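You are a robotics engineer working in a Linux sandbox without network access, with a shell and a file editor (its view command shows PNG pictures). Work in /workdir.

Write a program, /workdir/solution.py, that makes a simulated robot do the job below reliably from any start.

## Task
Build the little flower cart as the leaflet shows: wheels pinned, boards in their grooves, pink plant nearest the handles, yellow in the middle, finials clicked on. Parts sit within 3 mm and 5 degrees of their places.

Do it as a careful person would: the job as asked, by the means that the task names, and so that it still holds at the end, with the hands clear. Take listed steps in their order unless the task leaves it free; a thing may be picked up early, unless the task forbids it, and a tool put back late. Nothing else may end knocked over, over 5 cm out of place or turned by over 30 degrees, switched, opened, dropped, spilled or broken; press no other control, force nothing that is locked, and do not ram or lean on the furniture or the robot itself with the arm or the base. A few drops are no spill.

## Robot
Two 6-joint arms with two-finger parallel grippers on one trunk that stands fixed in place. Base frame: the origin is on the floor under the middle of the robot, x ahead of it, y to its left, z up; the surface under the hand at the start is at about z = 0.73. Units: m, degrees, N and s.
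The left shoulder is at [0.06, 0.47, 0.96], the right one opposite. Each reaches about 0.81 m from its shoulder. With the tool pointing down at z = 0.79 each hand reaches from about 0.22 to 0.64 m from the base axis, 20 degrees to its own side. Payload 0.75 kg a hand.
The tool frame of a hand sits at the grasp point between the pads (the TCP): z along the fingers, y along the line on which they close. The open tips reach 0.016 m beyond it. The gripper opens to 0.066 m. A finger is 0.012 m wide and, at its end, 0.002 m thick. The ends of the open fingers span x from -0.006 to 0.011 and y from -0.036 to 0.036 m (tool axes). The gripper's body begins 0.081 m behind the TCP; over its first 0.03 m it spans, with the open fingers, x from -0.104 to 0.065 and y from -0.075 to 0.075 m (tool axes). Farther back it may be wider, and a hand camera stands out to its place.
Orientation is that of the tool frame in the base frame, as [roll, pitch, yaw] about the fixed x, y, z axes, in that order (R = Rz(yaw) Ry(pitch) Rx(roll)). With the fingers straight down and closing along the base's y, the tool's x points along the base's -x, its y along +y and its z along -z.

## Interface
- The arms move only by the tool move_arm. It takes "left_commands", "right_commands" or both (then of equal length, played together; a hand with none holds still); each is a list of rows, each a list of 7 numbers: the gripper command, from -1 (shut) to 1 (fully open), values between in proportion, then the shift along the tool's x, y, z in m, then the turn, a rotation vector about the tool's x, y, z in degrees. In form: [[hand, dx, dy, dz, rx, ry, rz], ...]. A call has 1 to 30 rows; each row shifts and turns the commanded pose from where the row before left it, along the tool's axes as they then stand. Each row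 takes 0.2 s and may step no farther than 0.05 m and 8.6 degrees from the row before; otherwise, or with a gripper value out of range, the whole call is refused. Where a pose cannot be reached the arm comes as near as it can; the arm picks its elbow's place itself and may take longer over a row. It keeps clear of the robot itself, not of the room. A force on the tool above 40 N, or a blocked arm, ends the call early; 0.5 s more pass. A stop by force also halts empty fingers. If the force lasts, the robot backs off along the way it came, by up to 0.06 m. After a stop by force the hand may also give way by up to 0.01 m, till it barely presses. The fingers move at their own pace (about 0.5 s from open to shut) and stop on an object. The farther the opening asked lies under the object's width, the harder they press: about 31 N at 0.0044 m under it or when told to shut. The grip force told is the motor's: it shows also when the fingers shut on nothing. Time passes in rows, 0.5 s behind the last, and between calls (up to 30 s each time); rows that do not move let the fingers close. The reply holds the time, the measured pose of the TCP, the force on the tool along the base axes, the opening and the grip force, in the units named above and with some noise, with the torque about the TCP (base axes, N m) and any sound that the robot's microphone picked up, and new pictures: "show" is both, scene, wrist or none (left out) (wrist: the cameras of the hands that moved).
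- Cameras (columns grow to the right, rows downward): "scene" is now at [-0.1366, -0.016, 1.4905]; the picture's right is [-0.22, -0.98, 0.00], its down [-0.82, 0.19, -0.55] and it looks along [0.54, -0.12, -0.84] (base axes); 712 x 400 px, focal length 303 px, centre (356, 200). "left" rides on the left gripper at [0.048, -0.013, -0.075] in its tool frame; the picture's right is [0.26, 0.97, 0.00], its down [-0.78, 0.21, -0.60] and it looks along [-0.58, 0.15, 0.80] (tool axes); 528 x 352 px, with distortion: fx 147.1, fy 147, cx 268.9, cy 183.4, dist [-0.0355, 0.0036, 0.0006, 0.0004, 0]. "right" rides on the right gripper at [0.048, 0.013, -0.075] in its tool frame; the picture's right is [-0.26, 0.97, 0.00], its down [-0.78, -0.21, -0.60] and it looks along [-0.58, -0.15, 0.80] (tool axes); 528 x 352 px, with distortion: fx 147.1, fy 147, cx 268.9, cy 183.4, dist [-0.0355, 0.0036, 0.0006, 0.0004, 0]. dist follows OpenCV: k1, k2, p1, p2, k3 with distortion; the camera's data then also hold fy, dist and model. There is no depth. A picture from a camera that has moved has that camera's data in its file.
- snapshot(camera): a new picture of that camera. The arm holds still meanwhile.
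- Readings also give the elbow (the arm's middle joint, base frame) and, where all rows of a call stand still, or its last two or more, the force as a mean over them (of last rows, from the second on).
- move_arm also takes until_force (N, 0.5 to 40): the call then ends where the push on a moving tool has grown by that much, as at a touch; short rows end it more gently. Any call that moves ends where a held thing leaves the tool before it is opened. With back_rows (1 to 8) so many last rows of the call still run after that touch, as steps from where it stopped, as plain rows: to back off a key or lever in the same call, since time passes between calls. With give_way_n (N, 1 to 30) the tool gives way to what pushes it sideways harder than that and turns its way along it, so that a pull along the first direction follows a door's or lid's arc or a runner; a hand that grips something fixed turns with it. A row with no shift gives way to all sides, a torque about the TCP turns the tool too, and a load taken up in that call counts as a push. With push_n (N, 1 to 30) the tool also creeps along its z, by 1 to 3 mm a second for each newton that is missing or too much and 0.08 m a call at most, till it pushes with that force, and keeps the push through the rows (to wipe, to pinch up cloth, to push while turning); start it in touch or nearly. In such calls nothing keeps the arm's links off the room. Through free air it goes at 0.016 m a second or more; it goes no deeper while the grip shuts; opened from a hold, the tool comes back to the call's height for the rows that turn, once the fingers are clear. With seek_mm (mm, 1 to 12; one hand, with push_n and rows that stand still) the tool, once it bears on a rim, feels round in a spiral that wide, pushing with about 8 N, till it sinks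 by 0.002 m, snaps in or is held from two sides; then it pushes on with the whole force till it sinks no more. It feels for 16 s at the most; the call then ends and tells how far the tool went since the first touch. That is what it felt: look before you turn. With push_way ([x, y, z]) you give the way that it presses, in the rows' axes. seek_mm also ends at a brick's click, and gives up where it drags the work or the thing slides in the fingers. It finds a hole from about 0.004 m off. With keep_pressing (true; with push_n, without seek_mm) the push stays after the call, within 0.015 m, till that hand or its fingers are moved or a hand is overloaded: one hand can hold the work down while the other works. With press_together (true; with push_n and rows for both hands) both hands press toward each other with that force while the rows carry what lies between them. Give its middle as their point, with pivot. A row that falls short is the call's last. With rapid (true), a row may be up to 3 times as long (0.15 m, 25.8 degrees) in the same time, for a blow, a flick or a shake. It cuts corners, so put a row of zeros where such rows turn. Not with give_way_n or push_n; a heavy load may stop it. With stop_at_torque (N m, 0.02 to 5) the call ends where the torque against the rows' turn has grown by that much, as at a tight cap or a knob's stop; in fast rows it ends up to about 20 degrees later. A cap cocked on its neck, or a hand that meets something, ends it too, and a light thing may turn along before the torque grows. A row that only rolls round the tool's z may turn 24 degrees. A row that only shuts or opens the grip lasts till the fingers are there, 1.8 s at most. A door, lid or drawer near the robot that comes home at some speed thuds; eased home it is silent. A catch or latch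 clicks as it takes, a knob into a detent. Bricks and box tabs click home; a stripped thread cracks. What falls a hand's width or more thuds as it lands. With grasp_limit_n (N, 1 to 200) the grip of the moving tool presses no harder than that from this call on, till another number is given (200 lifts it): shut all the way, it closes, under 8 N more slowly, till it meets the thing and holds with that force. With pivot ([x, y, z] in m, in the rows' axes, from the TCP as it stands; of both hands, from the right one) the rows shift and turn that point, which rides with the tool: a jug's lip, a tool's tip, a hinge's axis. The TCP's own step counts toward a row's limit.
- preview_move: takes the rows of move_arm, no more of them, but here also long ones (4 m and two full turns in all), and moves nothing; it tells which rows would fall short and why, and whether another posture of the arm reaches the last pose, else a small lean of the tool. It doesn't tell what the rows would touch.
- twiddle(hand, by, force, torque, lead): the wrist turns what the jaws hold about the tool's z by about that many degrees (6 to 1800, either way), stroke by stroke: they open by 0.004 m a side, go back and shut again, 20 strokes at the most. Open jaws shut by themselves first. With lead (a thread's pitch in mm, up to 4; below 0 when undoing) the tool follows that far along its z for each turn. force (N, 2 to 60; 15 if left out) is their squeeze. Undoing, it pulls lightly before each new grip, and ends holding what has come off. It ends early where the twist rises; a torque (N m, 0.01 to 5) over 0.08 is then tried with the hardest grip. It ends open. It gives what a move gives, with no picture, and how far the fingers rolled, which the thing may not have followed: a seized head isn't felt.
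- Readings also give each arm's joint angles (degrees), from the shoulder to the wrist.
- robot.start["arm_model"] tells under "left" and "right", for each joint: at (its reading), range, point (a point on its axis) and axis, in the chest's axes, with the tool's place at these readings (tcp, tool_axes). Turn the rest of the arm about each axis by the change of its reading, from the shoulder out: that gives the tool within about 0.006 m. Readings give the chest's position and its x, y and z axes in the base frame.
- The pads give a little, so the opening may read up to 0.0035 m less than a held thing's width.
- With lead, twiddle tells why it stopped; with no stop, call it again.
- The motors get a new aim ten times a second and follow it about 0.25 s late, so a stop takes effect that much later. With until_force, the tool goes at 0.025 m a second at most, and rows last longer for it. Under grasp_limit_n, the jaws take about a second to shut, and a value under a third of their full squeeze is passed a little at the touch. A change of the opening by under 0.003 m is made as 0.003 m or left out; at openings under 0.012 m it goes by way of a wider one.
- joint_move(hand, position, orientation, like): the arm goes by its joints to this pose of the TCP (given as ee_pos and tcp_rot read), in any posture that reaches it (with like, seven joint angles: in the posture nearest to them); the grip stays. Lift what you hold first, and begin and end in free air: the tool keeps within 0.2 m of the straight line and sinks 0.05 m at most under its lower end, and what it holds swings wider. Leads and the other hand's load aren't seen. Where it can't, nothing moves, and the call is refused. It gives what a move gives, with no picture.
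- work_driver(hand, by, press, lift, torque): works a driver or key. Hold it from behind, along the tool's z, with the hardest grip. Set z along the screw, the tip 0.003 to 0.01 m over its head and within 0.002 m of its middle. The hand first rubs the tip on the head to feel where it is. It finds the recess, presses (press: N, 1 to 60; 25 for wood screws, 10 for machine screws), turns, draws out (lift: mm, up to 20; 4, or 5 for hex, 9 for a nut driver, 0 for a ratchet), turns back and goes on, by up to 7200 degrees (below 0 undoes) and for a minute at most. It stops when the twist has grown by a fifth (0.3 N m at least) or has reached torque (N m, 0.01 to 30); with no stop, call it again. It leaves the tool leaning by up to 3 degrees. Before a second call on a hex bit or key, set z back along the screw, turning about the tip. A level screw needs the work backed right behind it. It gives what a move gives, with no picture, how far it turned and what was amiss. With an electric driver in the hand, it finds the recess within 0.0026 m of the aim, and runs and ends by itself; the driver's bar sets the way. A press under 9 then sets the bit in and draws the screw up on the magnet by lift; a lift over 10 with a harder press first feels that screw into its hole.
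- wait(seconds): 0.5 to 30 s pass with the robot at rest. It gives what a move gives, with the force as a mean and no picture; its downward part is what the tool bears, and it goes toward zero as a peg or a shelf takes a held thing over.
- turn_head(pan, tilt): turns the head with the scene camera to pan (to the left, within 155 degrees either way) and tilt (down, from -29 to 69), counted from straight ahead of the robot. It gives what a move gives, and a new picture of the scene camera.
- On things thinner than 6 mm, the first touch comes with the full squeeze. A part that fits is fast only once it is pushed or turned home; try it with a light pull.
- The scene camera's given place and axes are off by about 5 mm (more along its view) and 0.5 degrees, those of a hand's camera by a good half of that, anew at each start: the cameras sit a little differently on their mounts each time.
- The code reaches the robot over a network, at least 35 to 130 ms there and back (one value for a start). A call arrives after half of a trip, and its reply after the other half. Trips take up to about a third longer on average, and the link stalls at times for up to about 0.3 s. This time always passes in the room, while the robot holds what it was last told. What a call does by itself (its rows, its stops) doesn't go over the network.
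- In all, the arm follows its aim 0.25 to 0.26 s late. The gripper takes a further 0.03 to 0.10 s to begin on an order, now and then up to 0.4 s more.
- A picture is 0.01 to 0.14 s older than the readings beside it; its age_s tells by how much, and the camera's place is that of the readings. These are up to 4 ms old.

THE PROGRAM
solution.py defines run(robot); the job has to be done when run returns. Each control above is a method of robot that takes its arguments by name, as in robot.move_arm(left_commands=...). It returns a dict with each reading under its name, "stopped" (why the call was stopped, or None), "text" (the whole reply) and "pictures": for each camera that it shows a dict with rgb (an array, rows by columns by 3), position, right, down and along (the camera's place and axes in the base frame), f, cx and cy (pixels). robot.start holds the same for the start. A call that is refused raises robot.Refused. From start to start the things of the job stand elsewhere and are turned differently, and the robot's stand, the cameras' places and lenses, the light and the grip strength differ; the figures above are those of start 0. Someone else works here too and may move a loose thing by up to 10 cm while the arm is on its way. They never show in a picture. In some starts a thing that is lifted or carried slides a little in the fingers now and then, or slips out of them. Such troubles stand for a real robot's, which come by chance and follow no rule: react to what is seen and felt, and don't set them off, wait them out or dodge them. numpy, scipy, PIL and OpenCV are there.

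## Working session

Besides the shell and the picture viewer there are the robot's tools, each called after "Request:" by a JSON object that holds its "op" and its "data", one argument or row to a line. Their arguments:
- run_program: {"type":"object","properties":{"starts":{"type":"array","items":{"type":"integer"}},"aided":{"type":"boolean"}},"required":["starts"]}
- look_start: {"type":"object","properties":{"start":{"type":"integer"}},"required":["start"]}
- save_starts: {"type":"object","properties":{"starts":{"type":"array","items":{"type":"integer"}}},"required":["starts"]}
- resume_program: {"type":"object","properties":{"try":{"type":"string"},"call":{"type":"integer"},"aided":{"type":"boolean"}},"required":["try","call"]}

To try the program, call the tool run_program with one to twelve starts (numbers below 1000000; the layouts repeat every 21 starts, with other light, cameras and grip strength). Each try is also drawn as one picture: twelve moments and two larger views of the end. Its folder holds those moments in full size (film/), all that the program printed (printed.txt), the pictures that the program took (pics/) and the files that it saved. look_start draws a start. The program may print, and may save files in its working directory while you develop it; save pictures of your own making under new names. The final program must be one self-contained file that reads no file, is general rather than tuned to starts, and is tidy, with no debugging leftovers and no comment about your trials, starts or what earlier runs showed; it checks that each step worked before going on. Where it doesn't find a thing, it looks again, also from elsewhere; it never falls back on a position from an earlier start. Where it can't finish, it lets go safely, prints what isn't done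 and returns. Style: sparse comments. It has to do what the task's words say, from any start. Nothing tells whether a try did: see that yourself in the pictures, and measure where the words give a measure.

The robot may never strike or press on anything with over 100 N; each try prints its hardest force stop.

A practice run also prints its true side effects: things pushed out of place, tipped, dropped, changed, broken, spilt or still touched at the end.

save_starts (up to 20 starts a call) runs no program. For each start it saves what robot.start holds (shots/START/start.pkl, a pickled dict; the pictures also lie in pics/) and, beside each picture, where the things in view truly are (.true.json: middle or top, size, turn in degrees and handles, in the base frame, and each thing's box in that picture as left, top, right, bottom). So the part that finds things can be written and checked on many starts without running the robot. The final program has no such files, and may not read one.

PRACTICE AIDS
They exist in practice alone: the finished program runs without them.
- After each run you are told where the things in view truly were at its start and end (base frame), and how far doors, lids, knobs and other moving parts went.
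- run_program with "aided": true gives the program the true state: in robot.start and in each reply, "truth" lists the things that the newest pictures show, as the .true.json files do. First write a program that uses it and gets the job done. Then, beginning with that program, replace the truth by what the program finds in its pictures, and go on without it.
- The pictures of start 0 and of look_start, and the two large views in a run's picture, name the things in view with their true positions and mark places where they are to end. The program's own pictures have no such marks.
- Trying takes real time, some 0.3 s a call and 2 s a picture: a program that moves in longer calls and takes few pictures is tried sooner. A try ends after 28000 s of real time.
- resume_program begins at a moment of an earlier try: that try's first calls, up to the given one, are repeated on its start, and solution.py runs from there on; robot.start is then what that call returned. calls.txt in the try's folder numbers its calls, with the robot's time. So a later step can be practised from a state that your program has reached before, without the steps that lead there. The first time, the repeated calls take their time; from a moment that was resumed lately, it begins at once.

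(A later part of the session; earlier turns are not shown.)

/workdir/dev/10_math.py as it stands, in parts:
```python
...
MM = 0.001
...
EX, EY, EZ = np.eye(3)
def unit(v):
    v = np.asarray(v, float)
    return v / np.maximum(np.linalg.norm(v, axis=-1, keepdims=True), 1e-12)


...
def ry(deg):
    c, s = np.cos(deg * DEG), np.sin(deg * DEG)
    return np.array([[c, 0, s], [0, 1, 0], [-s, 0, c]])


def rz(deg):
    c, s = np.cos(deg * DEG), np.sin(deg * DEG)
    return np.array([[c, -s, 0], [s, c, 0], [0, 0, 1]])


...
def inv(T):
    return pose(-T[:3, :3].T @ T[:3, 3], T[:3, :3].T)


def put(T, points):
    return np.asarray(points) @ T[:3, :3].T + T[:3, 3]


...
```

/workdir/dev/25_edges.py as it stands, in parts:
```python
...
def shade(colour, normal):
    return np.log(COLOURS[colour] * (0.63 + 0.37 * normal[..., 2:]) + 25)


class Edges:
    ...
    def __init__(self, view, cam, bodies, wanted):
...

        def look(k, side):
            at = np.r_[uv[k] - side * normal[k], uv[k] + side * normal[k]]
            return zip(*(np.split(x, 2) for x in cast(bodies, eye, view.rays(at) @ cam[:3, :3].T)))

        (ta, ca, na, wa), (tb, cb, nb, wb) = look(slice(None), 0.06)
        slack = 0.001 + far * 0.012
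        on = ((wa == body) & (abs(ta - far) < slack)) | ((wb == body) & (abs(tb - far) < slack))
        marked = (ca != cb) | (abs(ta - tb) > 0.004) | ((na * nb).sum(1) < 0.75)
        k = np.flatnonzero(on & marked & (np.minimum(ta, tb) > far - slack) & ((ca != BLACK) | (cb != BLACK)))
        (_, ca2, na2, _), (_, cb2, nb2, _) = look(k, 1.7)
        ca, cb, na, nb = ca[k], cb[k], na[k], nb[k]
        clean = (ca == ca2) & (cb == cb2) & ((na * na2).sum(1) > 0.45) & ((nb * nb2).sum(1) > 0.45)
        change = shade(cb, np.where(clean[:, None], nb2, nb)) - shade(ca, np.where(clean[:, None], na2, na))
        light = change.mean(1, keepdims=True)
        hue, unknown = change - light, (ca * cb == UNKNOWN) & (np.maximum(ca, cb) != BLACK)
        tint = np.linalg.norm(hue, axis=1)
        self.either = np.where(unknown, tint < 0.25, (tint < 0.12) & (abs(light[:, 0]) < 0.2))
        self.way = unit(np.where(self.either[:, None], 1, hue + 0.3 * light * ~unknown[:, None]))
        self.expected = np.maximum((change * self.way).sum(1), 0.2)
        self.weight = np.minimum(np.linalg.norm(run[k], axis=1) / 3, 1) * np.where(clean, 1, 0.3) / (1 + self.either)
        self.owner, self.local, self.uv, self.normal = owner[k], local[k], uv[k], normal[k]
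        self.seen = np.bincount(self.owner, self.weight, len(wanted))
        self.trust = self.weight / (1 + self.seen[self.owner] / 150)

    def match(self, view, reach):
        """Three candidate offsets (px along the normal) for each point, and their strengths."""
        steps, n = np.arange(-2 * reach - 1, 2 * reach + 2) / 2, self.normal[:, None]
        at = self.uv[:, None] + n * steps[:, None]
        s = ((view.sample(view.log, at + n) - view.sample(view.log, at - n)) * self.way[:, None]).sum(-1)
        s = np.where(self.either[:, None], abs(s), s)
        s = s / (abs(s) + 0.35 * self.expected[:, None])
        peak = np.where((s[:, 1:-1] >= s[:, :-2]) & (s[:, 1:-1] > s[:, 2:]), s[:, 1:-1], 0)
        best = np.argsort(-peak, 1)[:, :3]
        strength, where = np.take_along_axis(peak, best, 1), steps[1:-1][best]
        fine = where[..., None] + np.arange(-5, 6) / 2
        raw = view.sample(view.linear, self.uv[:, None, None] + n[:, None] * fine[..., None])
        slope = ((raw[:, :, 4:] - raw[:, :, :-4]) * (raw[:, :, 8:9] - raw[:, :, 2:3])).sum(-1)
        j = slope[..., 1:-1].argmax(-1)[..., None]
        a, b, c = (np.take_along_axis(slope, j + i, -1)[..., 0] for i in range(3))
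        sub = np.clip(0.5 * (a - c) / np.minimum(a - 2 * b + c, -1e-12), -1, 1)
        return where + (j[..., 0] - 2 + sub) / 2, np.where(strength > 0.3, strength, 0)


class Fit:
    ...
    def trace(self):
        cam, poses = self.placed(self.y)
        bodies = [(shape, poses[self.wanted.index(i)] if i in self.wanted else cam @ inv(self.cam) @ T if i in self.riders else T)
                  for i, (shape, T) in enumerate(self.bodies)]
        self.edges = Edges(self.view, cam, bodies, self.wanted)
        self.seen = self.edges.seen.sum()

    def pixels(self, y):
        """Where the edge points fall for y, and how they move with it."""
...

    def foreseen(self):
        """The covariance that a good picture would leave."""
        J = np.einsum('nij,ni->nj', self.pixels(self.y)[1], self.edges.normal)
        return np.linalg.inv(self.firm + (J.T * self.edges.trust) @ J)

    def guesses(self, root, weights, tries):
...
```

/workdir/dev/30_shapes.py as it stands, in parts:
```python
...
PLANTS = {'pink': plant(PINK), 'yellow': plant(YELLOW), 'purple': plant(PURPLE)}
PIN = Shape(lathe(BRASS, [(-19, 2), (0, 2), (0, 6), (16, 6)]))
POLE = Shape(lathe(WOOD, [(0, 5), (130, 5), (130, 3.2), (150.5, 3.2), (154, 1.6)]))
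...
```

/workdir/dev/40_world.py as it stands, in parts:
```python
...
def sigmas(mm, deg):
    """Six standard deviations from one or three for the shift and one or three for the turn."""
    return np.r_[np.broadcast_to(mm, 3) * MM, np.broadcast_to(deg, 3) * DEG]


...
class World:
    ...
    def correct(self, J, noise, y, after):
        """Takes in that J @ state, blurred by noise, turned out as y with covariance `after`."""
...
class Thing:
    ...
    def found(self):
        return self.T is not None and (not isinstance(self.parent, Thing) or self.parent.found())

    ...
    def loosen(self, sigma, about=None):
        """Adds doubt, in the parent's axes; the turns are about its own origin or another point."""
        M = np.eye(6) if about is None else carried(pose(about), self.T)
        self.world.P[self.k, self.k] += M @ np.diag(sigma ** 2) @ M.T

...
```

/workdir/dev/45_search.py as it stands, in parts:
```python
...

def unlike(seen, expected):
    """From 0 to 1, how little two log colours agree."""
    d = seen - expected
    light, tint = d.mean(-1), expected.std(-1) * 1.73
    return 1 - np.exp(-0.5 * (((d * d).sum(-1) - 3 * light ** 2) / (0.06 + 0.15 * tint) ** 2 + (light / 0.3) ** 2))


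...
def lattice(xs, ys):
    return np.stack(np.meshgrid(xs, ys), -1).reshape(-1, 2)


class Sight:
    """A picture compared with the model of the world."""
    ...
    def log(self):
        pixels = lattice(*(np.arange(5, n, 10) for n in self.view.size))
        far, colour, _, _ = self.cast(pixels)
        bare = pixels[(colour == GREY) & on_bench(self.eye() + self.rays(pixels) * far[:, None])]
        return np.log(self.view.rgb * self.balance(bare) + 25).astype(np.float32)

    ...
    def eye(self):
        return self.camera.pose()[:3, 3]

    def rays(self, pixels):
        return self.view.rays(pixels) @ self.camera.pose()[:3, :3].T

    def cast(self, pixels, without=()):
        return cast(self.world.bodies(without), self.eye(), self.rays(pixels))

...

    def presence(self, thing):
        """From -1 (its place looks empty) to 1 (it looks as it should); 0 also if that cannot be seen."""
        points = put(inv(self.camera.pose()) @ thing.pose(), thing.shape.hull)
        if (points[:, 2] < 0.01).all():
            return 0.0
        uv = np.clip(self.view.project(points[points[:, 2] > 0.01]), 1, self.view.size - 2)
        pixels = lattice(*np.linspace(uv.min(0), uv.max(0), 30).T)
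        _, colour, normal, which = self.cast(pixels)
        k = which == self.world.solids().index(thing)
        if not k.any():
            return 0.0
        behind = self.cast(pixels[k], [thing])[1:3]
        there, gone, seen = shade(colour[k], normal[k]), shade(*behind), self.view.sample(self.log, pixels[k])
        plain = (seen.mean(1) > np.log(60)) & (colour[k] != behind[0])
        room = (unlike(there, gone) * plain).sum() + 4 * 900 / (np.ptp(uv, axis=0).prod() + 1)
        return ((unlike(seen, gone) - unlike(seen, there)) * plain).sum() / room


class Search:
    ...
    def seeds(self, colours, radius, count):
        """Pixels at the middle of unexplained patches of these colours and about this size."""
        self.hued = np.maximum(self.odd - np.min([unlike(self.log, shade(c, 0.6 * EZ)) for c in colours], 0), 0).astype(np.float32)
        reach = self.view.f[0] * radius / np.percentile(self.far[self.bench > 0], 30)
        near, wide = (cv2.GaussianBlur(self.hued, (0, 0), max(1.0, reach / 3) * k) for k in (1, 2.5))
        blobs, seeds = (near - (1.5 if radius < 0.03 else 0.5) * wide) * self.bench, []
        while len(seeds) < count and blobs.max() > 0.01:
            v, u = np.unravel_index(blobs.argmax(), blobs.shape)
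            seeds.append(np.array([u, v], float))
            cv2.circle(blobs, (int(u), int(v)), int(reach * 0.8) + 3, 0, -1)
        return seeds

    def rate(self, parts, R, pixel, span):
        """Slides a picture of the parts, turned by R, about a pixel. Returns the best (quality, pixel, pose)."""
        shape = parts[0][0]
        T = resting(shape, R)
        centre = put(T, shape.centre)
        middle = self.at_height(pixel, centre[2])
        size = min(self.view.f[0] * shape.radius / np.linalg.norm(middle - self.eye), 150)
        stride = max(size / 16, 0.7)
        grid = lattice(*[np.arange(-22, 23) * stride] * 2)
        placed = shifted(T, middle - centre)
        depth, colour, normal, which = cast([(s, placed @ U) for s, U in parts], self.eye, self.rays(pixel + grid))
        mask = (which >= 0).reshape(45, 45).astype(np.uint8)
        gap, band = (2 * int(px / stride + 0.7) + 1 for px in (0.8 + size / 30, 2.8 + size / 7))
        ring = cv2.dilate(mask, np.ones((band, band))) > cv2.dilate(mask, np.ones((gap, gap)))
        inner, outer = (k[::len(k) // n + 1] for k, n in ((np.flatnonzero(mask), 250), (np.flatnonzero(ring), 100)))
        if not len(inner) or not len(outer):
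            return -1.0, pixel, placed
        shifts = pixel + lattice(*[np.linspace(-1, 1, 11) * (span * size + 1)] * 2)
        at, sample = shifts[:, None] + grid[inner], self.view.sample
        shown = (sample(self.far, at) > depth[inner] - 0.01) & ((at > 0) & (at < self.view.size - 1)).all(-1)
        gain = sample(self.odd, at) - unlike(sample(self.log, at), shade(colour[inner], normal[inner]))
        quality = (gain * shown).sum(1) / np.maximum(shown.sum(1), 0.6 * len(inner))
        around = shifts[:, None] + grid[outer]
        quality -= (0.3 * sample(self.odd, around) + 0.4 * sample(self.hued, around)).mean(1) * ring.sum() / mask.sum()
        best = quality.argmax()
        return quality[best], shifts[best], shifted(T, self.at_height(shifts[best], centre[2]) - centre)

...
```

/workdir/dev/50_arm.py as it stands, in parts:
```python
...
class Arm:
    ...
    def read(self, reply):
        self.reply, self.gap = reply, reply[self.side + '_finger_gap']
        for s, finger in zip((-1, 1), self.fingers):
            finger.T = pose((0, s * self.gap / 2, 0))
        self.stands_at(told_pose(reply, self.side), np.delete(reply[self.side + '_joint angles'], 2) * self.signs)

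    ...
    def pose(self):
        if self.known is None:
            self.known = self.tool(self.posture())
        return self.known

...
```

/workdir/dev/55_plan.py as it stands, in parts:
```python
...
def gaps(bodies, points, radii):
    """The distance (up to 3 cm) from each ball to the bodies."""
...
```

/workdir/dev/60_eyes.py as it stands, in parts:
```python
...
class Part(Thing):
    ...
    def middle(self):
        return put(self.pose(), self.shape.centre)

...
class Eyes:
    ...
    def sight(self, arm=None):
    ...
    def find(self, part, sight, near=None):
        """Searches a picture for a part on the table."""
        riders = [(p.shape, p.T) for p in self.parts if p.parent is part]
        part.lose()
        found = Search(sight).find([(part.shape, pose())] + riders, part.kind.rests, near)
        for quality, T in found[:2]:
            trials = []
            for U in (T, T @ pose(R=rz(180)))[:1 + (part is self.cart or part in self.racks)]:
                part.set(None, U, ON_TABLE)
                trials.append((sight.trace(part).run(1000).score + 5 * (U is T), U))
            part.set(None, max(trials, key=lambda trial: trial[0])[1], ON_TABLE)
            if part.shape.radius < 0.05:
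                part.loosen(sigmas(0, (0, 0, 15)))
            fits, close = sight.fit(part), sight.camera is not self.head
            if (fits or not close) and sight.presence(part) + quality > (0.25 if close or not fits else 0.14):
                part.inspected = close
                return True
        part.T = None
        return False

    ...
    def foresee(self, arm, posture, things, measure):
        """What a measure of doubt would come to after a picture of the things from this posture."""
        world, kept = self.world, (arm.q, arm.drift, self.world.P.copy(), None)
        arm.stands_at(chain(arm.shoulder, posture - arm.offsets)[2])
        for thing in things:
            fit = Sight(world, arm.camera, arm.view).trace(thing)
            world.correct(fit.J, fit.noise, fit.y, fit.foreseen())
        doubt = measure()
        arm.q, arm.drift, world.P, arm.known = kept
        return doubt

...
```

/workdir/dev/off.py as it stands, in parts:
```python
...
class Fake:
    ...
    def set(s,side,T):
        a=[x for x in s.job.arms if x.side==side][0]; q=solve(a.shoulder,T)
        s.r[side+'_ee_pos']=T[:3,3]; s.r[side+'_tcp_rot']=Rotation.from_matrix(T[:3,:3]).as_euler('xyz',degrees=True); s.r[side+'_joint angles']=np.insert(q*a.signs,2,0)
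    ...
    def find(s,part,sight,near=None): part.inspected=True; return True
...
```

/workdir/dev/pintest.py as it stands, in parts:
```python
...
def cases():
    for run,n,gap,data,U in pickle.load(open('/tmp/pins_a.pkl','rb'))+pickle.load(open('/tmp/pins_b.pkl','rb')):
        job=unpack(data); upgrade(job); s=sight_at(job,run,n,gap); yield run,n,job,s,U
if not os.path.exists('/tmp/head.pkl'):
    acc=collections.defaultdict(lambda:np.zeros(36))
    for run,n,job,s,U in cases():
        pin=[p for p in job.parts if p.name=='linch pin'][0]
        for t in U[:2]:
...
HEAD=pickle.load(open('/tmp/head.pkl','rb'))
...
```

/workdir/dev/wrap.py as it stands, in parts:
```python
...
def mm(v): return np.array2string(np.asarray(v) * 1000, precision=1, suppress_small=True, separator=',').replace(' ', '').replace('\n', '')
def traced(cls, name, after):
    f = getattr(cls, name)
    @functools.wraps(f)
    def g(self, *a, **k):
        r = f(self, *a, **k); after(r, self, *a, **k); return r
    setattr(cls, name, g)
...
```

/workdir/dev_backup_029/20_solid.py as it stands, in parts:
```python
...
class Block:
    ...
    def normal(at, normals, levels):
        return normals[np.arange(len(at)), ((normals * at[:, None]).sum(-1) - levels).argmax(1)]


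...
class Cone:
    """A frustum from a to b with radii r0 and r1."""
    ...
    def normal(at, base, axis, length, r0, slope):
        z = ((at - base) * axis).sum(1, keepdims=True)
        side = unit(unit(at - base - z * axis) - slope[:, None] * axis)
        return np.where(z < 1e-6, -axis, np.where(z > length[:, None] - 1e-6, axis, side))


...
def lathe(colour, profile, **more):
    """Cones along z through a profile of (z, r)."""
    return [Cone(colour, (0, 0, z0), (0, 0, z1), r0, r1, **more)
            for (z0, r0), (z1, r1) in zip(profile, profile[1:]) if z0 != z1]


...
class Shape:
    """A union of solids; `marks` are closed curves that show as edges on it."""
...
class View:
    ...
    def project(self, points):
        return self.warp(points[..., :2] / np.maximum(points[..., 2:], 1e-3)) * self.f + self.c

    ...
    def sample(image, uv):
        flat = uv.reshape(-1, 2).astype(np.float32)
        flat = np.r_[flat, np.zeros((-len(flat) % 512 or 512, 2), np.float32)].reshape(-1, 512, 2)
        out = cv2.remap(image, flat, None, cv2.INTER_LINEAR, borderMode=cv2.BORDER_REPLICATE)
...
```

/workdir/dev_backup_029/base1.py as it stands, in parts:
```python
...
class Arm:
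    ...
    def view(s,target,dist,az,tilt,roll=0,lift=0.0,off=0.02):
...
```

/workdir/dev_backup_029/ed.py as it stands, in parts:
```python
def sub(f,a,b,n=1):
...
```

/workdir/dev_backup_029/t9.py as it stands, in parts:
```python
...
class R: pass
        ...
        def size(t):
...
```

View /workdir/pics/a.png

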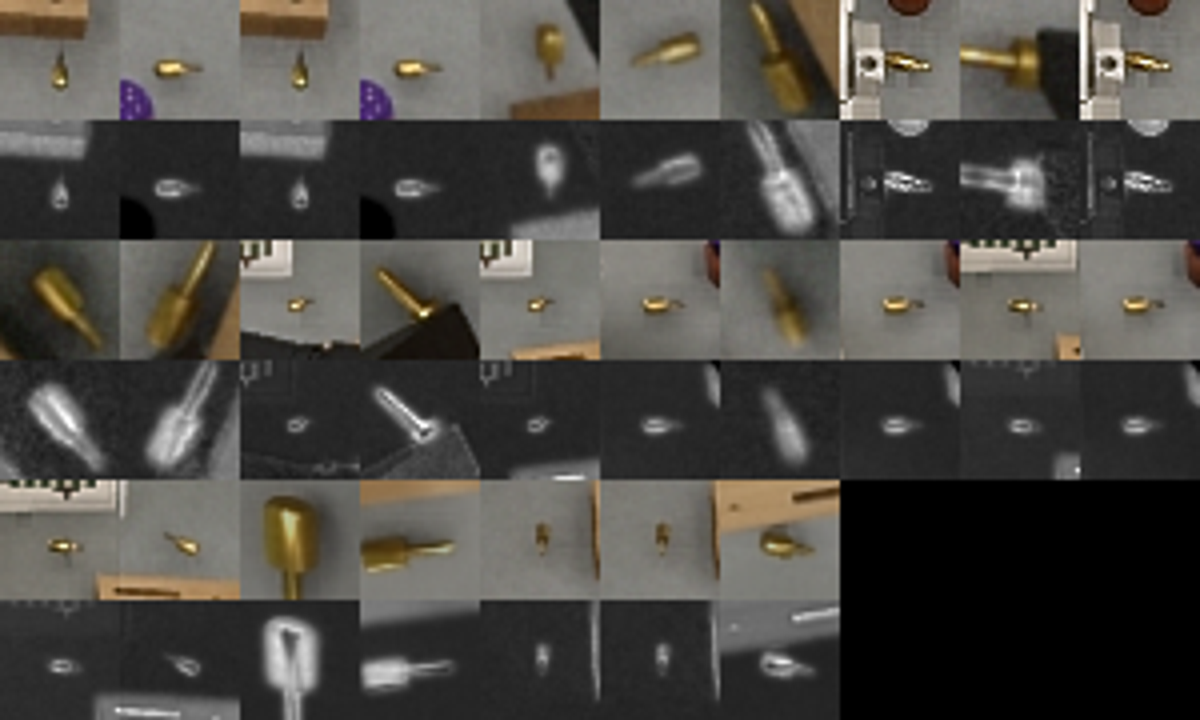

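```bash
cd /workdir && cp -r dev dev_backup_031 && cat dev/ed.py && python - <<'E'
exec(open('/workdir/dev/ed.py').read())
sub('25',"""        self.either = np.where(unknown, tint < 0.25, (tint < 0.12) & (abs(light[:, 0]) < 0.2))
        self.way = unit(np.where(self.either[:, None], 1, hue + 0.3 * light * ~unknown[:, None]))
""","""        self.either = np.where(unknown, tint < 0.25, (tint < 0.12) & (abs(light[:, 0]) < 0.2))
        self.shiny = ((ca == BRASS) | (cb == BRASS)) & (np.maximum(ca, cb) != BLACK)
        self.way = unit(np.where(self.either[:, None], 1, hue + 0.3 * light * ~(unknown | self.shiny)[:, None]))
""")
sub('25',"""marked = (ca != cb) | (abs(ta - tb) > 0.004) | ((na * nb).sum(1) < 0.75)""","""marked = (ca != cb) | ((abs(ta - tb) > 0.004) | ((na * nb).sum(1) < 0.75)) & (ca != BRASS)""")
sub('25',"""        raw = view.sample(view.linear, self.uv[:, None, None] + n[:, None] * fine[..., None])
        slope = ((raw[:, :, 4:] - raw[:, :, :-4]) * (raw[:, :, 8:9] - raw[:, :, 2:3])).sum(-1)
""","""        at = self.uv[:, None, None] + n[:, None] * fine[..., None]
        raw = view.sample(view.linear, at)
        if self.shiny.any():
            raw[self.shiny] = np.einsum('nijk,nk->nij', view.sample(view.log, at[self.shiny]), self.way[self.shiny])[..., None]
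        slope = ((raw[:, :, 4:] - raw[:, :, :-4]) * (raw[:, :, 8:9] - raw[:, :, 2:3])).sum(-1)
""")
sub('45','''def unlike(seen, expected):
    """From 0 to 1, how little two log colours agree."""
    d = seen - expected
    light, tint = d.mean(-1), expected.std(-1) * 1.73
    return 1 - np.exp(-0.5 * (((d * d).sum(-1) - 3 * light ** 2) / (0.06 + 0.15 * tint) ** 2 + (light / 0.3) ** 2))
''','''def unlike(seen, expected, shiny=False):
    """From 0 to 1, how little two log colours agree."""
    d = seen - expected
    light, tint = d.mean(-1), expected.std(-1) * 1.73
    return 1 - np.exp(-0.5 * (((d * d).sum(-1) - 3 * light ** 2) / (0.06 + (0.15 + 0.12 * shiny) * tint) ** 2 + (light / (0.3 + 0.4 * shiny)) ** 2))
''')
sub('45',"""        return ((unlike(seen, gone) - unlike(seen, there)) * plain).sum() / room""","""        return ((unlike(seen, gone) - unlike(seen, there, colour[k] == BRASS)) * plain).sum() / room""")
sub('45',"""unlike(self.log, shade(c, 0.6 * EZ))""","""unlike(self.log, shade(c, 0.6 * EZ), c == BRASS)""")
sub('45',"""shade(colour[inner], normal[inner]))""","""shade(colour[inner], normal[inner]), colour[inner] == BRASS)""")
E
OMP_NUM_THREADS=1 python dev/pintest.py
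```

```text
def sub(f,a,b,n=1):
    f=f if '/' in f else __import__('glob').glob(f'/workdir/dev/{f}*.py')[0]
    s=open(f).read(); assert a in s,(f,a); assert n==0 or s.count(a)==1,(f,a,s.count(a)); open(f,'w').write(s.replace(a,b))
def cut(f,a,b,new):
    """replace from the start of a up to (not including) b"""
    f=f if '/' in f else __import__('glob').glob(f'/workdir/dev/{f}*.py')[0]
    s=open(f).read(); assert s.count(a)==1,(f,a,s.count(a)); i=s.index(a); j=s.index(b,i+1) if b else len(s); open(f,'w').write(s[:i]+new+s[j:])
start3 scene L 407:0.09/12!(0.02) 407:0.34/14!(0.04)
start3 hand L 414:0.34/14!(0.26) 414:0.20/16!(-0.00) 418:0.12/18!(0.07) 423:0.39/17!(0.28) 428:0.50/15(0.13) 428:0.33/20!(0.08) 432:0.42/15(0.10) 432:0.33/20!(0.09) 438:0.30/17!(0.21)
start9 scene L 297:0.04/7!(0.37) 306:0.04/7!(0.35)
start9 hand L 302:0.37/19!(0.50) 311:0.45/17(0.48) 320:0.38/17!(0.46) 328:0.46/12(0.54) 332:0.41/19!(0.50) 337:0.24/17!(0.19) 369:0.54/19(0.44) 377:0.45/14(0.51) 399:0.54/14(0.57)
start16 scene L 228:0.18/7!(0.05) 237:0.36/9!(0.10)
start16 hand R 233:0.94/18(0.31) 243:0.92/14(0.66) 248:0.71/19(0.79) 252:0.50/19(0.82)
start16 scene R 237:0.55/8(0.49) 238:0.55/8(0.50)
start16 hand L 243:0.63/14(0.45)
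start14 scene L 377:0.23/9!(0.22) 386:0.23/9!(0.21)
start14 hand L 382:0.30/17!(0.30) 396:0.39/28!(0.32) 400:0.67/17(0.45) 405:0.25/17!(-0.10) 421:0.69/12(0.16) 429:0.29/19!(0.36) 437:0.36/21!(0.55) 437:0.37/22!(0.40) 445:0.44/17(0.31)
start19 scene L 306:0.07/7!(-0.01) 315:0.54/10(0.09)
start19 hand L 311:0.18/27!(0.28) 311:0.15/18!(0.27) 321:0.32/12!(0.24) 325:0.55/10(0.33) 325:0.25/21!(0.39) 329:0.11/20!(0.19) 329:0.17/19!(0.33) 339:0.23/12!(0.23) 343:0.55/10(0.33)
start12 hand R 310:0.38/12!(0.64) 310:0.39/13!(0.69) 316:0.50/17(0.73) 321:0.50/19(0.76) 326:0.53/20(0.79)
start18 hand R 252:0.64/18(0.79) 257:0.64/21(0.81)
start10 hand R 341:0.67/20(0.77) 345:0.58/21(0.79)
```

```bash
cd /workdir && cat > /tmp/p3.py <<'E'
import sys; sys.argv.append('lib')
exec(open('/workdir/dev/pintest.py').read())
ims=[]; want=[('031_start19',311),('031_start19',329),('031_start14',437),('031_start9',302),('031_start3',414),('031_start14',396)]
for run,n,job,s,U in cases():
    if (run,n) not in want: continue
    pin=[p for p in job.parts if p.name=='linch pin'][0]
    for t in U[:2]:
        key=(run,tuple(t['centre']))
        pin.set(None,pose(t['centre'],rz(HEAD[key])@ry(90))@pose((0,0,0.0015)),sigmas((3,3,0.1),(0.05,0.05,5))); f=s.trace(pin)
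        if f.seen<8: continue
        f.run(); uv=f.pixels(f.y)[0]; c=uv.mean(0); u,v=int(c[0]),int(c[1]); r=18; sc=7
        if min(u,v)<r or u>s.view.size[0]-r or v>s.view.size[1]-r: continue
        L=s.log[v-r:v+r,u-r:u+r]; hue=(L@unit(np.array([.55,.25,-.8])))
        col=[]
        for im in (np.exp(L)-25).clip(0,255),np.repeat((hue*250+30).clip(0,255)[...,None],3,2):
            im=cv2.resize(im.astype(np.uint8),None,fx=sc,fy=sc,interpolation=cv2.INTER_CUBIC)
            for p,nn,m,lk in zip(uv,f.edges.normal,f.miss,f.like):
                a=(p-(u-r,v-r)+0.5)*sc; cv2.circle(im,tuple(a.astype(int)),1,(0,255,0),-1)
                if lk>1e-4: cv2.line(im,tuple(a.astype(int)),tuple((a+nn*m*sc).astype(int)),(255,0,255))
            col.append(im)
        ims.append(np.concatenate(col))
ims=ims[:6]
Image.fromarray(np.concatenate(ims,1)).save('/workdir/pics/a.png')
E
OMP_NUM_THREADS=1 python /tmp/p3.py
```

```text
(no output)
```

View /workdir/pics/a.png

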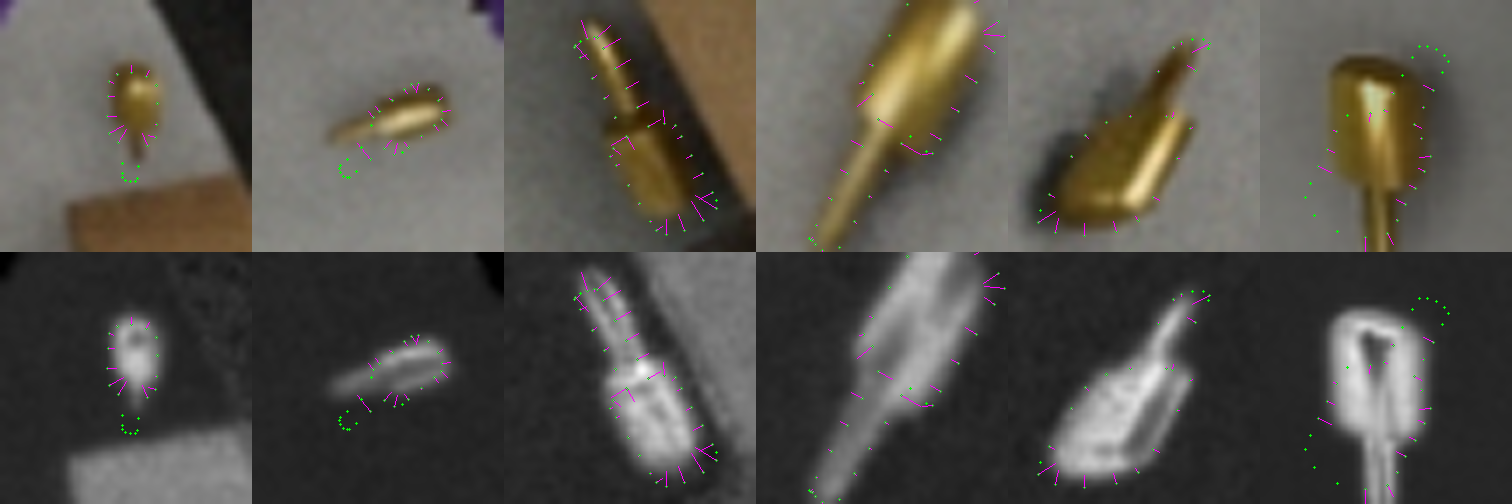

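```bash
cd /workdir && cat > /tmp/p4.py <<'E'
import sys; sys.argv.append('lib')
exec(open('/workdir/dev/pintest.py').read())
from scipy.optimize import minimize
data=[]
for run,n,job,s,U in cases():
    if s.camera is job.head: continue
    pin=[p for p in job.parts if p.name=='linch pin'][0]
    for t in U[:2]:
        key=(run,tuple(t['centre']))
        if key not in HEAD: continue
        pin.set(None,pose(t['centre'],rz(HEAD[key])@ry(90))@pose((0,0,0.0015)),sigmas(1,1)); f=s.trace(pin)
        if f.seen<14: continue
        c=s.view.project(put(inv(s.camera.pose()),pin.middle())); px=lattice(np.arange(-26,27),np.arange(-26,27))+c.round()
        if (px<0).any() or (px>s.view.size-1).any(): continue
        far,col,_,_=s.cast(px,[pin]); ok=cv2.erode((col==GREY).reshape(53,53).astype(np.uint8),np.ones((5,5)))>0
        hue=(s.view.sample(s.log,px)@unit(np.array([.55,.25,-.8]))).reshape(53,53)
        if ok[16:37,16:37].mean()<0.9: continue
        data.append((key,n,s.eye(),s.rays(px),hue-np.median(hue[ok]),ok,np.array(t['centre']),HEAD[key]))
print(len(data))
def cover(eye,rays,T,prof,soft):
    # signed distance of each ray to the lathe, by sampling along the axis
    o=put(inv(T),eye)*1000; d=rays@T[:3,:3]; t0=-(d@o); ts=t0[:,None]+np.linspace(-20,20,41); P=o+d[:,None]*ts[...,None]
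    r=np.hypot(P[...,0],P[...,1]); z=P[...,2]; tip,tl,tr,sr,under,hr,top,ch=prof
    shank=np.maximum.reduce([r-sr,tip-z,z-5,(r-tr-(z-tip)*(sr-tr)/tl)*0.95]); head=np.maximum.reduce([r-hr,under-z,z-top,(r-hr+z-top+ch)*0.707])
    return 1/(1+np.exp(np.clip(np.minimum(shank,head).min(1)/(t0/147*soft),-30,30))).reshape(53,53)
def T_(c,x): return pose(c+np.r_[x[:2]*MM,0],rz(x[2])@ry(90))@pose((0,0,0.0015))
def err(D,x,prof):
    m=cover(D[2],D[3],T_(D[6],x),prof,0.4)[D[5]]; h=np.minimum(D[4][D[5]],0.75*np.percentile(D[4][D[5]],99.5)); return ((h/h.max()-m)**2).sum()
prof=np.array([-19,3,1,2,0,6,16,1.5]); X=[]
for D in data:
    x=min(([0,0,D[7]+a] for a in range(0,360,15)),key=lambda x:err(D,np.array(x,float),prof)); X.append(np.array(x,float))
for it in range(2):
    X=[minimize(lambda x:err(D,x,prof),x,method='Nelder-Mead',options=dict(maxfev=50,initial_simplex=x+np.r_[np.zeros((1,3)),np.diag([1.5,1.5,6])])).x for D,x in zip(data,X)]
    prof=minimize(lambda p:sum(err(D,x,p) for D,x in zip(data,X)),prof,method='L-BFGS-B',options=dict(maxiter=6,eps=0.05)).x; print(prof.round(2),flush=True)
H={}
for D,x in zip(data,X): H.setdefault(D[0],[]).append(x[2]%360); 
for k,v in H.items(): print(k,np.round(v)); HEAD[k]=float(np.median(v))
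pickle.dump(HEAD,open('/tmp/head.pkl','wb'))
E
OMP_NUM_THREADS=1 timeout 550 python /tmp/p4.py
```

```text
42
[-18.15   3.22   0.23   1.99  -1.05   5.61  16.09   1.59]
[-18.13   3.32   0.3    2.01  -1.11   5.6   16.09   1.67]
('031_start3', (0.515, -0.28, 0.736)) [91. 91. 90. 90. 90. 90. 92. 91. 92.]
('031_start3', (0.563, -0.173, 0.736)) [172. 172. 172. 172. 172. 173.]
('031_start9', (0.663, -0.218, 0.736)) [83. 83.]
('031_start9', (0.389, -0.145, 0.736)) [80. 76. 79.]
('031_start14', (0.674, -0.155, 0.736)) [79. 80. 78. 81. 80. 79. 75.]
('031_start14', (0.388, -0.18, 0.736)) [93. 91. 93. 91. 93. 92.]
('031_start19', (0.696, -0.262, 0.736)) [47. 45. 54.]
('031_start19', (0.573, -0.122, 0.736)) [358. 355. 357. 355. 355. 355.]
```

```bash
cd /workdir && python - <<'E'
exec(open('/workdir/dev/ed.py').read())
sub('30',"PIN = Shape(lathe(BRASS, [(-19, 2), (0, 2), (0, 6), (16, 6)]))","PIN = Shape([Cone(BRASS, (0, 0, -18.5), (0, 0, -15), 0.6, 2, edges=False), *lathe(BRASS, [(-15, 2), (0, 2), (0, 5.7), (14.8, 5.7), (16.5, 4.1)])])")
sub('dev/pintest.py',"pose((0,0,0.0015))","pose((0,0,0.001))",0)
E
sed -n '/^def lathe/,/^$/p' dev/20_solid.py; sed -n '/^class Cone/,/^class /p' dev/20_solid.py | sed -n '/def outline/,/^$/p'; OMP_NUM_THREADS=1 python dev/pintest.py | grep hand
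```

```text
def lathe(colour, profile, **more):
    """Cones along z through a profile of (z, r)."""
    return [Cone(colour, (0, 0, z0), (0, 0, z1), r0, r1, **more)
            for (z0, r0), (z1, r1) in zip(profile, profile[1:]) if z0 != z1]

start3 hand L 414:0.51/20(0.35) 414:0.11/13!(-0.16) 418:0.51/9(0.60) 418:0.06/21!(-0.17) 423:0.51/17(0.31) 428:0.39/16!(0.15) 428:0.24/25!(-0.03) 432:0.39/16!(0.13) 432:0.32/25!(0.00)
start9 hand L 302:0.87/21(0.59) 311:0.48/13(0.51) 320:0.39/13!(0.50) 328:0.57/10!(0.57) 332:0.75/18(0.60) 337:0.41/15(0.23) 361:0.67/6!(0.54) 369:0.96/24(0.61) 377:0.49/15(0.57)
start16 hand R 233:0.66/26(0.33) 243:1.00/21(0.71) 248:0.98/26(0.83) 252:0.92/28(0.85)
start16 hand L 243:0.96/16(0.49)
start14 hand L 382:0.50/19(0.36) 396:0.55/23(0.43) 400:0.72/15(0.49) 405:0.51/19(-0.05) 421:0.57/8(0.21) 429:0.57/17(0.41) 437:0.92/24(0.62) 437:0.86/27(0.50) 445:0.61/20(0.37)
start19 hand L 311:0.33/30!(0.26) 311:0.41/15(0.30) 321:0.25/18!(0.23) 325:0.67/26(0.55) 329:0.12/23!(0.31) 329:0.29/19!(0.41) 339:0.35/18!(0.20) 343:0.67/26(0.55) 347:0.29/18!(0.15)
start12 hand R 310:0.91/22(0.73) 310:0.63/19(0.77) 316:0.78/24(0.79) 321:0.65/26(0.81) 326:0.70/28(0.84)
start18 hand R 252:1.00/24(0.83) 257:0.67/31(0.86)
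start10 hand R 341:1.00/28(0.82) 345:0.93/28(0.83)
```

```bash
cd /workdir && sed -i "s/want=.*/want=[('031_start19',311),('031_start19',329),('031_start9',320),('031_start3',428)]/; s/0.0015/0.001/" /tmp/p3.py && OMP_NUM_THREADS=1 python /tmp/p3.py
```

```text
(no output)
```

View /workdir/pics/a.png

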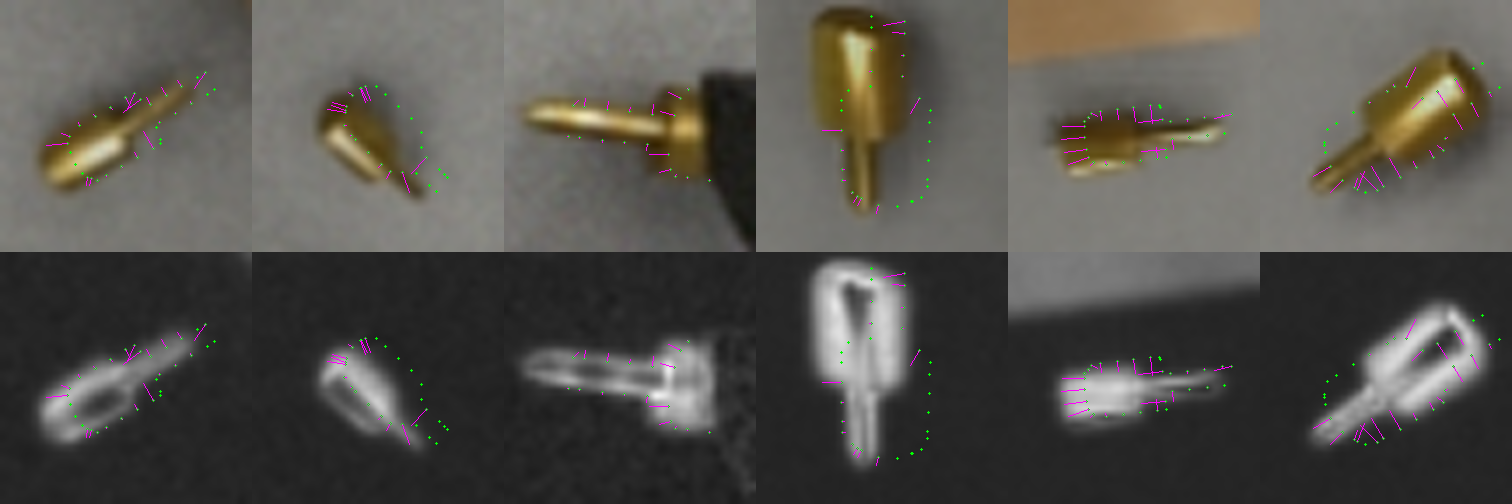

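```bash
cd /workdir && cat > dev/pinfind.py <<'E'
import sys; sys.argv.append('lib')
exec(open('/workdir/dev/pintest.py').read())
rows=collections.defaultdict(list); RES=[]
traced(Search,'find',lambda r,*a: RES.append(r))
for run,n,job,s,U in cases():
    if run[-2:] not in sys.argv[1].split(','): continue
    pins=[p for p in job.parts if p.name=='linch pin']; L=[np.array(t['centre']) for t in U[:2] if t['centre'][2]<0.745]; vis=[]
    for c in L:
        pins[0].set(None,pose(c,rz(HEAD.get((run,tuple(c)),0))@ry(90)),sigmas(1,1)); vis.append(s.trace(pins[0]).seen)
    pins[0].T=None; o=''
    for pin in pins:
        s.lines=[]; ok=job.find(pin,s); q=RES[-1][0][0] if RES[-1] else 0
        if ok: d=min([np.linalg.norm((pin.middle()-c)[:2]) for c in L]+[9]); o+=' %s%.0f'%('+' if d<0.02 else 'FALSE',d*1000)
        else: o+=' -'
        if RES[-1] and (not ok or 'v' in sys.argv): d=min([np.linalg.norm((RES[-1][0][1][:3,3]-c)[:2]) for c in L]+[9]); o+='[q%.2f d%.0f %s]'%(q,d*1000,''.join(s.lines[:2]).replace('linch','').replace(' ','').split('~')[0] if d<0.02 else '')
        if not ok: break
    if max(vis+[0])>5 or 'FALSE' in o: rows[run[4:],s.camera.name[0]=='s'].append('%d<%s>%s'%(n,','.join('%.0f'%v for v in vis),o))
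for k,v in rows.items(): print(*k,' | '.join(v[:2] if k[1] else v))
E
export OMP_NUM_THREADS=1; (python dev/pinfind.py t3,t9,16 > /tmp/o1 & python dev/pinfind.py 14,19 > /tmp/o2; wait); cat /tmp/o1 /tmp/o2
```

```text
start3 True 407<18,8> +6 +19 | 408<18,8> +6 +19
start3 False 414<20,13> +6 +6 | 418<8,21> +6 -[q0.28 d17 !0.83/14] | 423<17,0> +7 -[q0.14 d8 !1.00/10] | 428<16,25> +7 +6 | 432<16,25> +7 FALSE190 | 438<18,0> +7 -[q0.16 d8 !0.94/9] | 448<20,14> +6 +6 | 452<8,21> +6 -[q0.28 d17 !0.84/13] | 457<17,0> +7 -[q0.15 d8 !0.84/9] | 462<21,7> FALSE165 +8 | 466<20,21> -[q0.56 d8 !0.83/18] | 471<10,29> +7 -[q0.38 d9 !0.62/14] | 477<1,30> +7 -[q0.13 d7 !1.00/14]
start9 False 302<0,21> +3 -[q0.05 d110 ] | 311<13,0> -[q0.29 d2 !0.67/14] | 320<13,0> -[q0.29 d2 !0.69/15] | 328<11,0> -[q0.36 d4 !0.62/12] | 332<0,18> +4 -[q0.01 d47 ] | 337<15,0> FALSE247 FALSE231 | 361<0,8> -[q0.40 d7 !0.74/5] | 369<24,0> +4 -[q0.17 d108 ] | 377<8,15> -[q0.39 d2 !0.79/16] | 395<0,0> FALSE253 FALSE257 | 399<12,0> -[q0.50 d2 !0.68/14] | 403<0,18> +4 - | 408<15,0> -[q0.21 d243 ] | 432<0,8> -[q0.41 d7 !0.73/4]
start16 True 228<5> - | 237<9> +14 -[q0.03 d12 0.71/6]
start16 False 243<16> +4 -
start14 True 377<7,0> +2 -[q0.05 d2 !0.91/3] | 386<7,12> +3 -[q0.09 d2 !0.94/4]
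start14 False 382<0,19> -[q0.32 d1 !0.45/23] | 392<1,7> -[q0.16 d6 !0.27/7] | 396<22,0> +2 -[q0.19 d2 !0.65/12] | 400<0,15> -[q0.41 d1 !0.81/15] | 405<19,0> -[q0.22 d282 ] | 421<0,8> +3 -[q0.09 d1 !0.54/6] | 429<0,17> -[q0.42 d2 !0.82/17] | 437<24,27> +4 +3 | 445<8,20> +2 -[q0.12 d1 !0.99/9] | 455<1,7> -[q0.20 d5 !0.48/7] | 459<22,0> +2 -[q0.20 d2 !0.72/12] | 463<0,16> -[q0.42 d1 !0.96/15] | 468<19,0> FALSE270 -[q0.21 d273 ] | 484<0,8> +3 -[q0.09 d2 0.93/9] | 492<0,17> +3 -[q0.18 d1 !0.82/9] | 500<24,27> +3 +3 | 509<29,22> +2 +2 | 514<32,22> +4 +2
start19 True 306<9,0> +5 -[q0.08 d4 !0.00/0] | 315<6,17> +2 -
start19 False 311<29,15> +9 +6 | 321<18,0> +10 FALSE225 | 325<7,24> +7 +9 | 329<23,19> +8 +6 | 339<18,0> +9 - | 343<7,24> +6 +8 | 347<18,0> +8 -[q0.12 d6 !0.88/12] | 353<0,33> +6 -[q0.68 d194 ] | 357<0,40> +6 -[q0.12 d7 !0.89/17]
```

```bash
cd /workdir && python - <<'E'
exec(open('/workdir/dev/ed.py').read())
sub('25','''    def foreseen(self):
        """The covariance that a good picture would leave."""
        J = np.einsum('nij,ni->nj', self.pixels(self.y)[1], self.edges.normal)
        return np.linalg.inv(self.firm + (J.T * self.edges.trust) @ J)
''','''    def foreseen(self, trust=1.0):
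        """The covariance that a good picture would leave."""
        J = np.einsum('nij,ni->nj', self.pixels(self.y)[1], self.edges.normal)
        return np.linalg.inv(self.firm + trust * (J.T * self.edges.trust) @ J)
''')
sub('45','''    def presence(self, thing):''','''    def assume(self, thing, trust=1.0):
        """Takes the picture to show a thing where it is expected."""
        fit = self.trace(thing)
        self.world.correct(fit.J, fit.noise, fit.y, fit.foreseen(trust))

    def presence(self, thing):''')
sub('60','''            fit = Sight(world, arm.camera, arm.view).trace(thing)
            world.correct(fit.J, fit.noise, fit.y, fit.foreseen())
''','''            Sight(world, arm.camera, arm.view).assume(thing)
''')
sub('60','''                part.loosen(sigmas(0, (0, 0, 15)))
''','''                part.loosen(sigmas(0, (0, 0, 15)))
                sight.assume(part, 0.06)
''')
sub('60','''        for quality, T in found[:2]:
            trials = []
''','''        taken = [(p.shape, p.pose()) for p in self.racks + self.parts if p.found()]
        for quality, T in [(quality, T) for quality, T in found if gaps(taken, put(T, part.shape.centre[None]), 0)[0] > 0.01][:3]:
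            trials = []
''')
s=open('dev/pinfind.py').read()
s=s.replace("o+=' %s%.0f'%('+' if d<0.02 else 'FALSE',d*1000)","o+=' %s%.0f'%('+' if d<0.02 else 'FALSE',d*1000)+'(%s)'%s.lines[-1][7:11]; d<0.02 or crop(s,pin,'%s %d %s'%(run[9:],n,mm(pin.middle()[:2])))")
s=s.replace("for run,n,job,s,U in cases():","""def crop(s,pin,name):
    c=s.view.project(put(inv(s.camera.pose()),pin.middle())); im=cv2.getRectSubPix(s.view.rgb,(60,60),tuple(map(float,c))).clip(0,255).astype(np.uint8); im=cv2.resize(im,None,fx=4,fy=4,interpolation=cv2.INTER_CUBIC)
    for p in s.trace(pin).edges.uv: cv2.circle(im,tuple(((p-c+30)*4).astype(int)),1,(0,255,0),-1)
    cv2.putText(im,name,(2,12),0,0.42,(255,255,0)); Image.fromarray(im).save('/tmp/false_%s.png'%name.replace(' ','_'))
for run,n,job,s,U in cases():""")
open('dev/pinfind.py','w').write(s)
E
cat > /tmp/pf.sh <<'E'
cd /workdir; rm -f /tmp/false_*; export OMP_NUM_THREADS=1; (python dev/pinfind.py t3,t9,16,12 > /tmp/o1 & python dev/pinfind.py 14,19,18,10 > /tmp/o2; wait); cat /tmp/o1 /tmp/o2
python - <<'F'
import glob,numpy as np
from PIL import Image
A=[np.array(Image.open(f)) for f in sorted(glob.glob('/tmp/false_*'))][:12]
if A: A+=[0*A[0]]*(-len(A)%6); Image.fromarray(np.concatenate([np.concatenate(A[i:i+6],1) for i in range(0,len(A),6)])).save('/workdir/pics/a.png')
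F
E
bash /tmp/pf.sh
```

```text
start3 True 407<18,8> +7(0.26) +20(0.23) | 408<18,8> +7(0.26) +19(0.24)
start3 False 414<20,13> +6(0.44) +6(0.26) | 418<8,21> +6(0.40) +18(0.41) | 423<17,0> +7(0.46) -[q0.14 d8 ] | 428<16,25> +7(0.40) +6(0.35) | 432<16,25> +7(0.42) FALSE192(0.81) | 438<18,0> +7(0.39) -[q0.16 d8 ] | 448<20,14> +6(0.44) +6(0.27) | 452<8,21> +6(0.38) +18(0.42) | 457<17,0> +7(0.47) -[q0.15 d8 ] | 462<21,7> FALSE166(0.80) FALSE159(0.67) | 466<20,21> +7(0.55) +7(0.54) | 471<10,29> +7(0.50) +7(0.63) | 477<1,30> +7(0.55) -[q0.13 d7 !0.16/17]
start9 False 302<0,21> +3(0.61) -[q0.06 d37 ] | 311<13,0> +3(0.49) -[q0.03 d2 ] | 320<13,0> +3(0.48) -[q0.05 d2 ] | 328<11,0> +5(0.48) FALSE254(0.63) | 332<0,18> +4(0.61) -[q0.01 d47 ] | 337<15,0> +3(0.24) FALSE207(0.59) | 361<0,8> +7(0.40) -[q0.14 d102 ] | 369<24,0> +4(0.61) -[q0.17 d108 ] | 377<8,15> +3(0.58) +3(0.65) | 395<0,0> FALSE253(0.68) FALSE264(0.77) | 399<12,0> +3(0.57) FALSE254(0.61) | 403<0,18> +4(0.62) - | 408<15,0> +3(0.23) FALSE207(0.59) | 412<0,0> FALSE253(0.69) FALSE237(0.66) | 432<0,8> -[q0.41 d7 !0.60/6]
start16 True 228<5> - | 237<9> +14(0.10) -[q0.04 d11 ]
start16 False 243<16> +3(0.48) - | 252<0> FALSE259(0.56) -[q0.12 d161 ]
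start12 False 316<> FALSE9000(0.74) -[q0.34 d9000 ]
start14 True 377<7,0> +2(0.26) -[q0.02 d2 ] | 386<7,12> +3(0.24) +3(0.21)
start14 False 382<0,19> +1(0.38) -[q0.10 d1 ] | 392<1,7> -[q0.16 d6 !0.34/6] | 396<22,0> +2(0.43) -[q0.19 d2 ] | 400<0,15> +2(0.49) -[q0.16 d1 ] | 405<19,0> -[q0.22 d282 ] | 413<0,0> FALSE302(0.29) -[q0.25 d306 ] | 421<0,8> +2(0.21) -[q0.09 d1 ] | 429<0,17> +2(0.43) -[q0.18 d1 ] | 437<24,27> +3(0.62) +3(0.50) | 445<8,20> +2(0.38) +2(0.38) | 455<1,7> +4(0.32) -[q0.08 d5 ] | 459<22,0> +2(0.43) -[q0.20 d2 ] | 463<0,16> +3(0.49) -[q0.16 d1 ] | 468<19,0> FALSE269(0.59) FALSE273(0.81) | 472<0,0> FALSE314(0.41) -[q0.18 d143 ] | 484<0,8> +3(0.22) -[q0.09 d2 ] | 492<0,17> +2(0.43) -[q0.18 d1 ] | 500<24,27> +3(0.62) +3(0.51) | 509<29,22> +2(0.56) +2(0.49) | 514<32,22> +2(0.65) +2(0.52)
start19 True 306<9,0> +5(0.16) -[q0.08 d4 ] | 315<6,17> +2(0.17) -
start19 False 311<29,15> +9(0.68) +6(0.55) | 321<18,0> +10(0.39) FALSE225(0.67) | 325<7,24> +7(0.64) +9(0.46) | 329<23,19> +8(0.62) +6(0.60) | 339<18,0> +9(0.40) - | 343<7,24> +7(0.66) +9(0.45) | 347<18,0> +8(0.52) -[q0.11 d6 ] | 353<0,33> +6(0.71) -[q0.68 d194 ] | 357<0,40> +6(0.70) -[q0.12 d7 !0.00/0]
start10 False 341<> FALSE9000(0.75) -[q0.15 d9000 ]
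```

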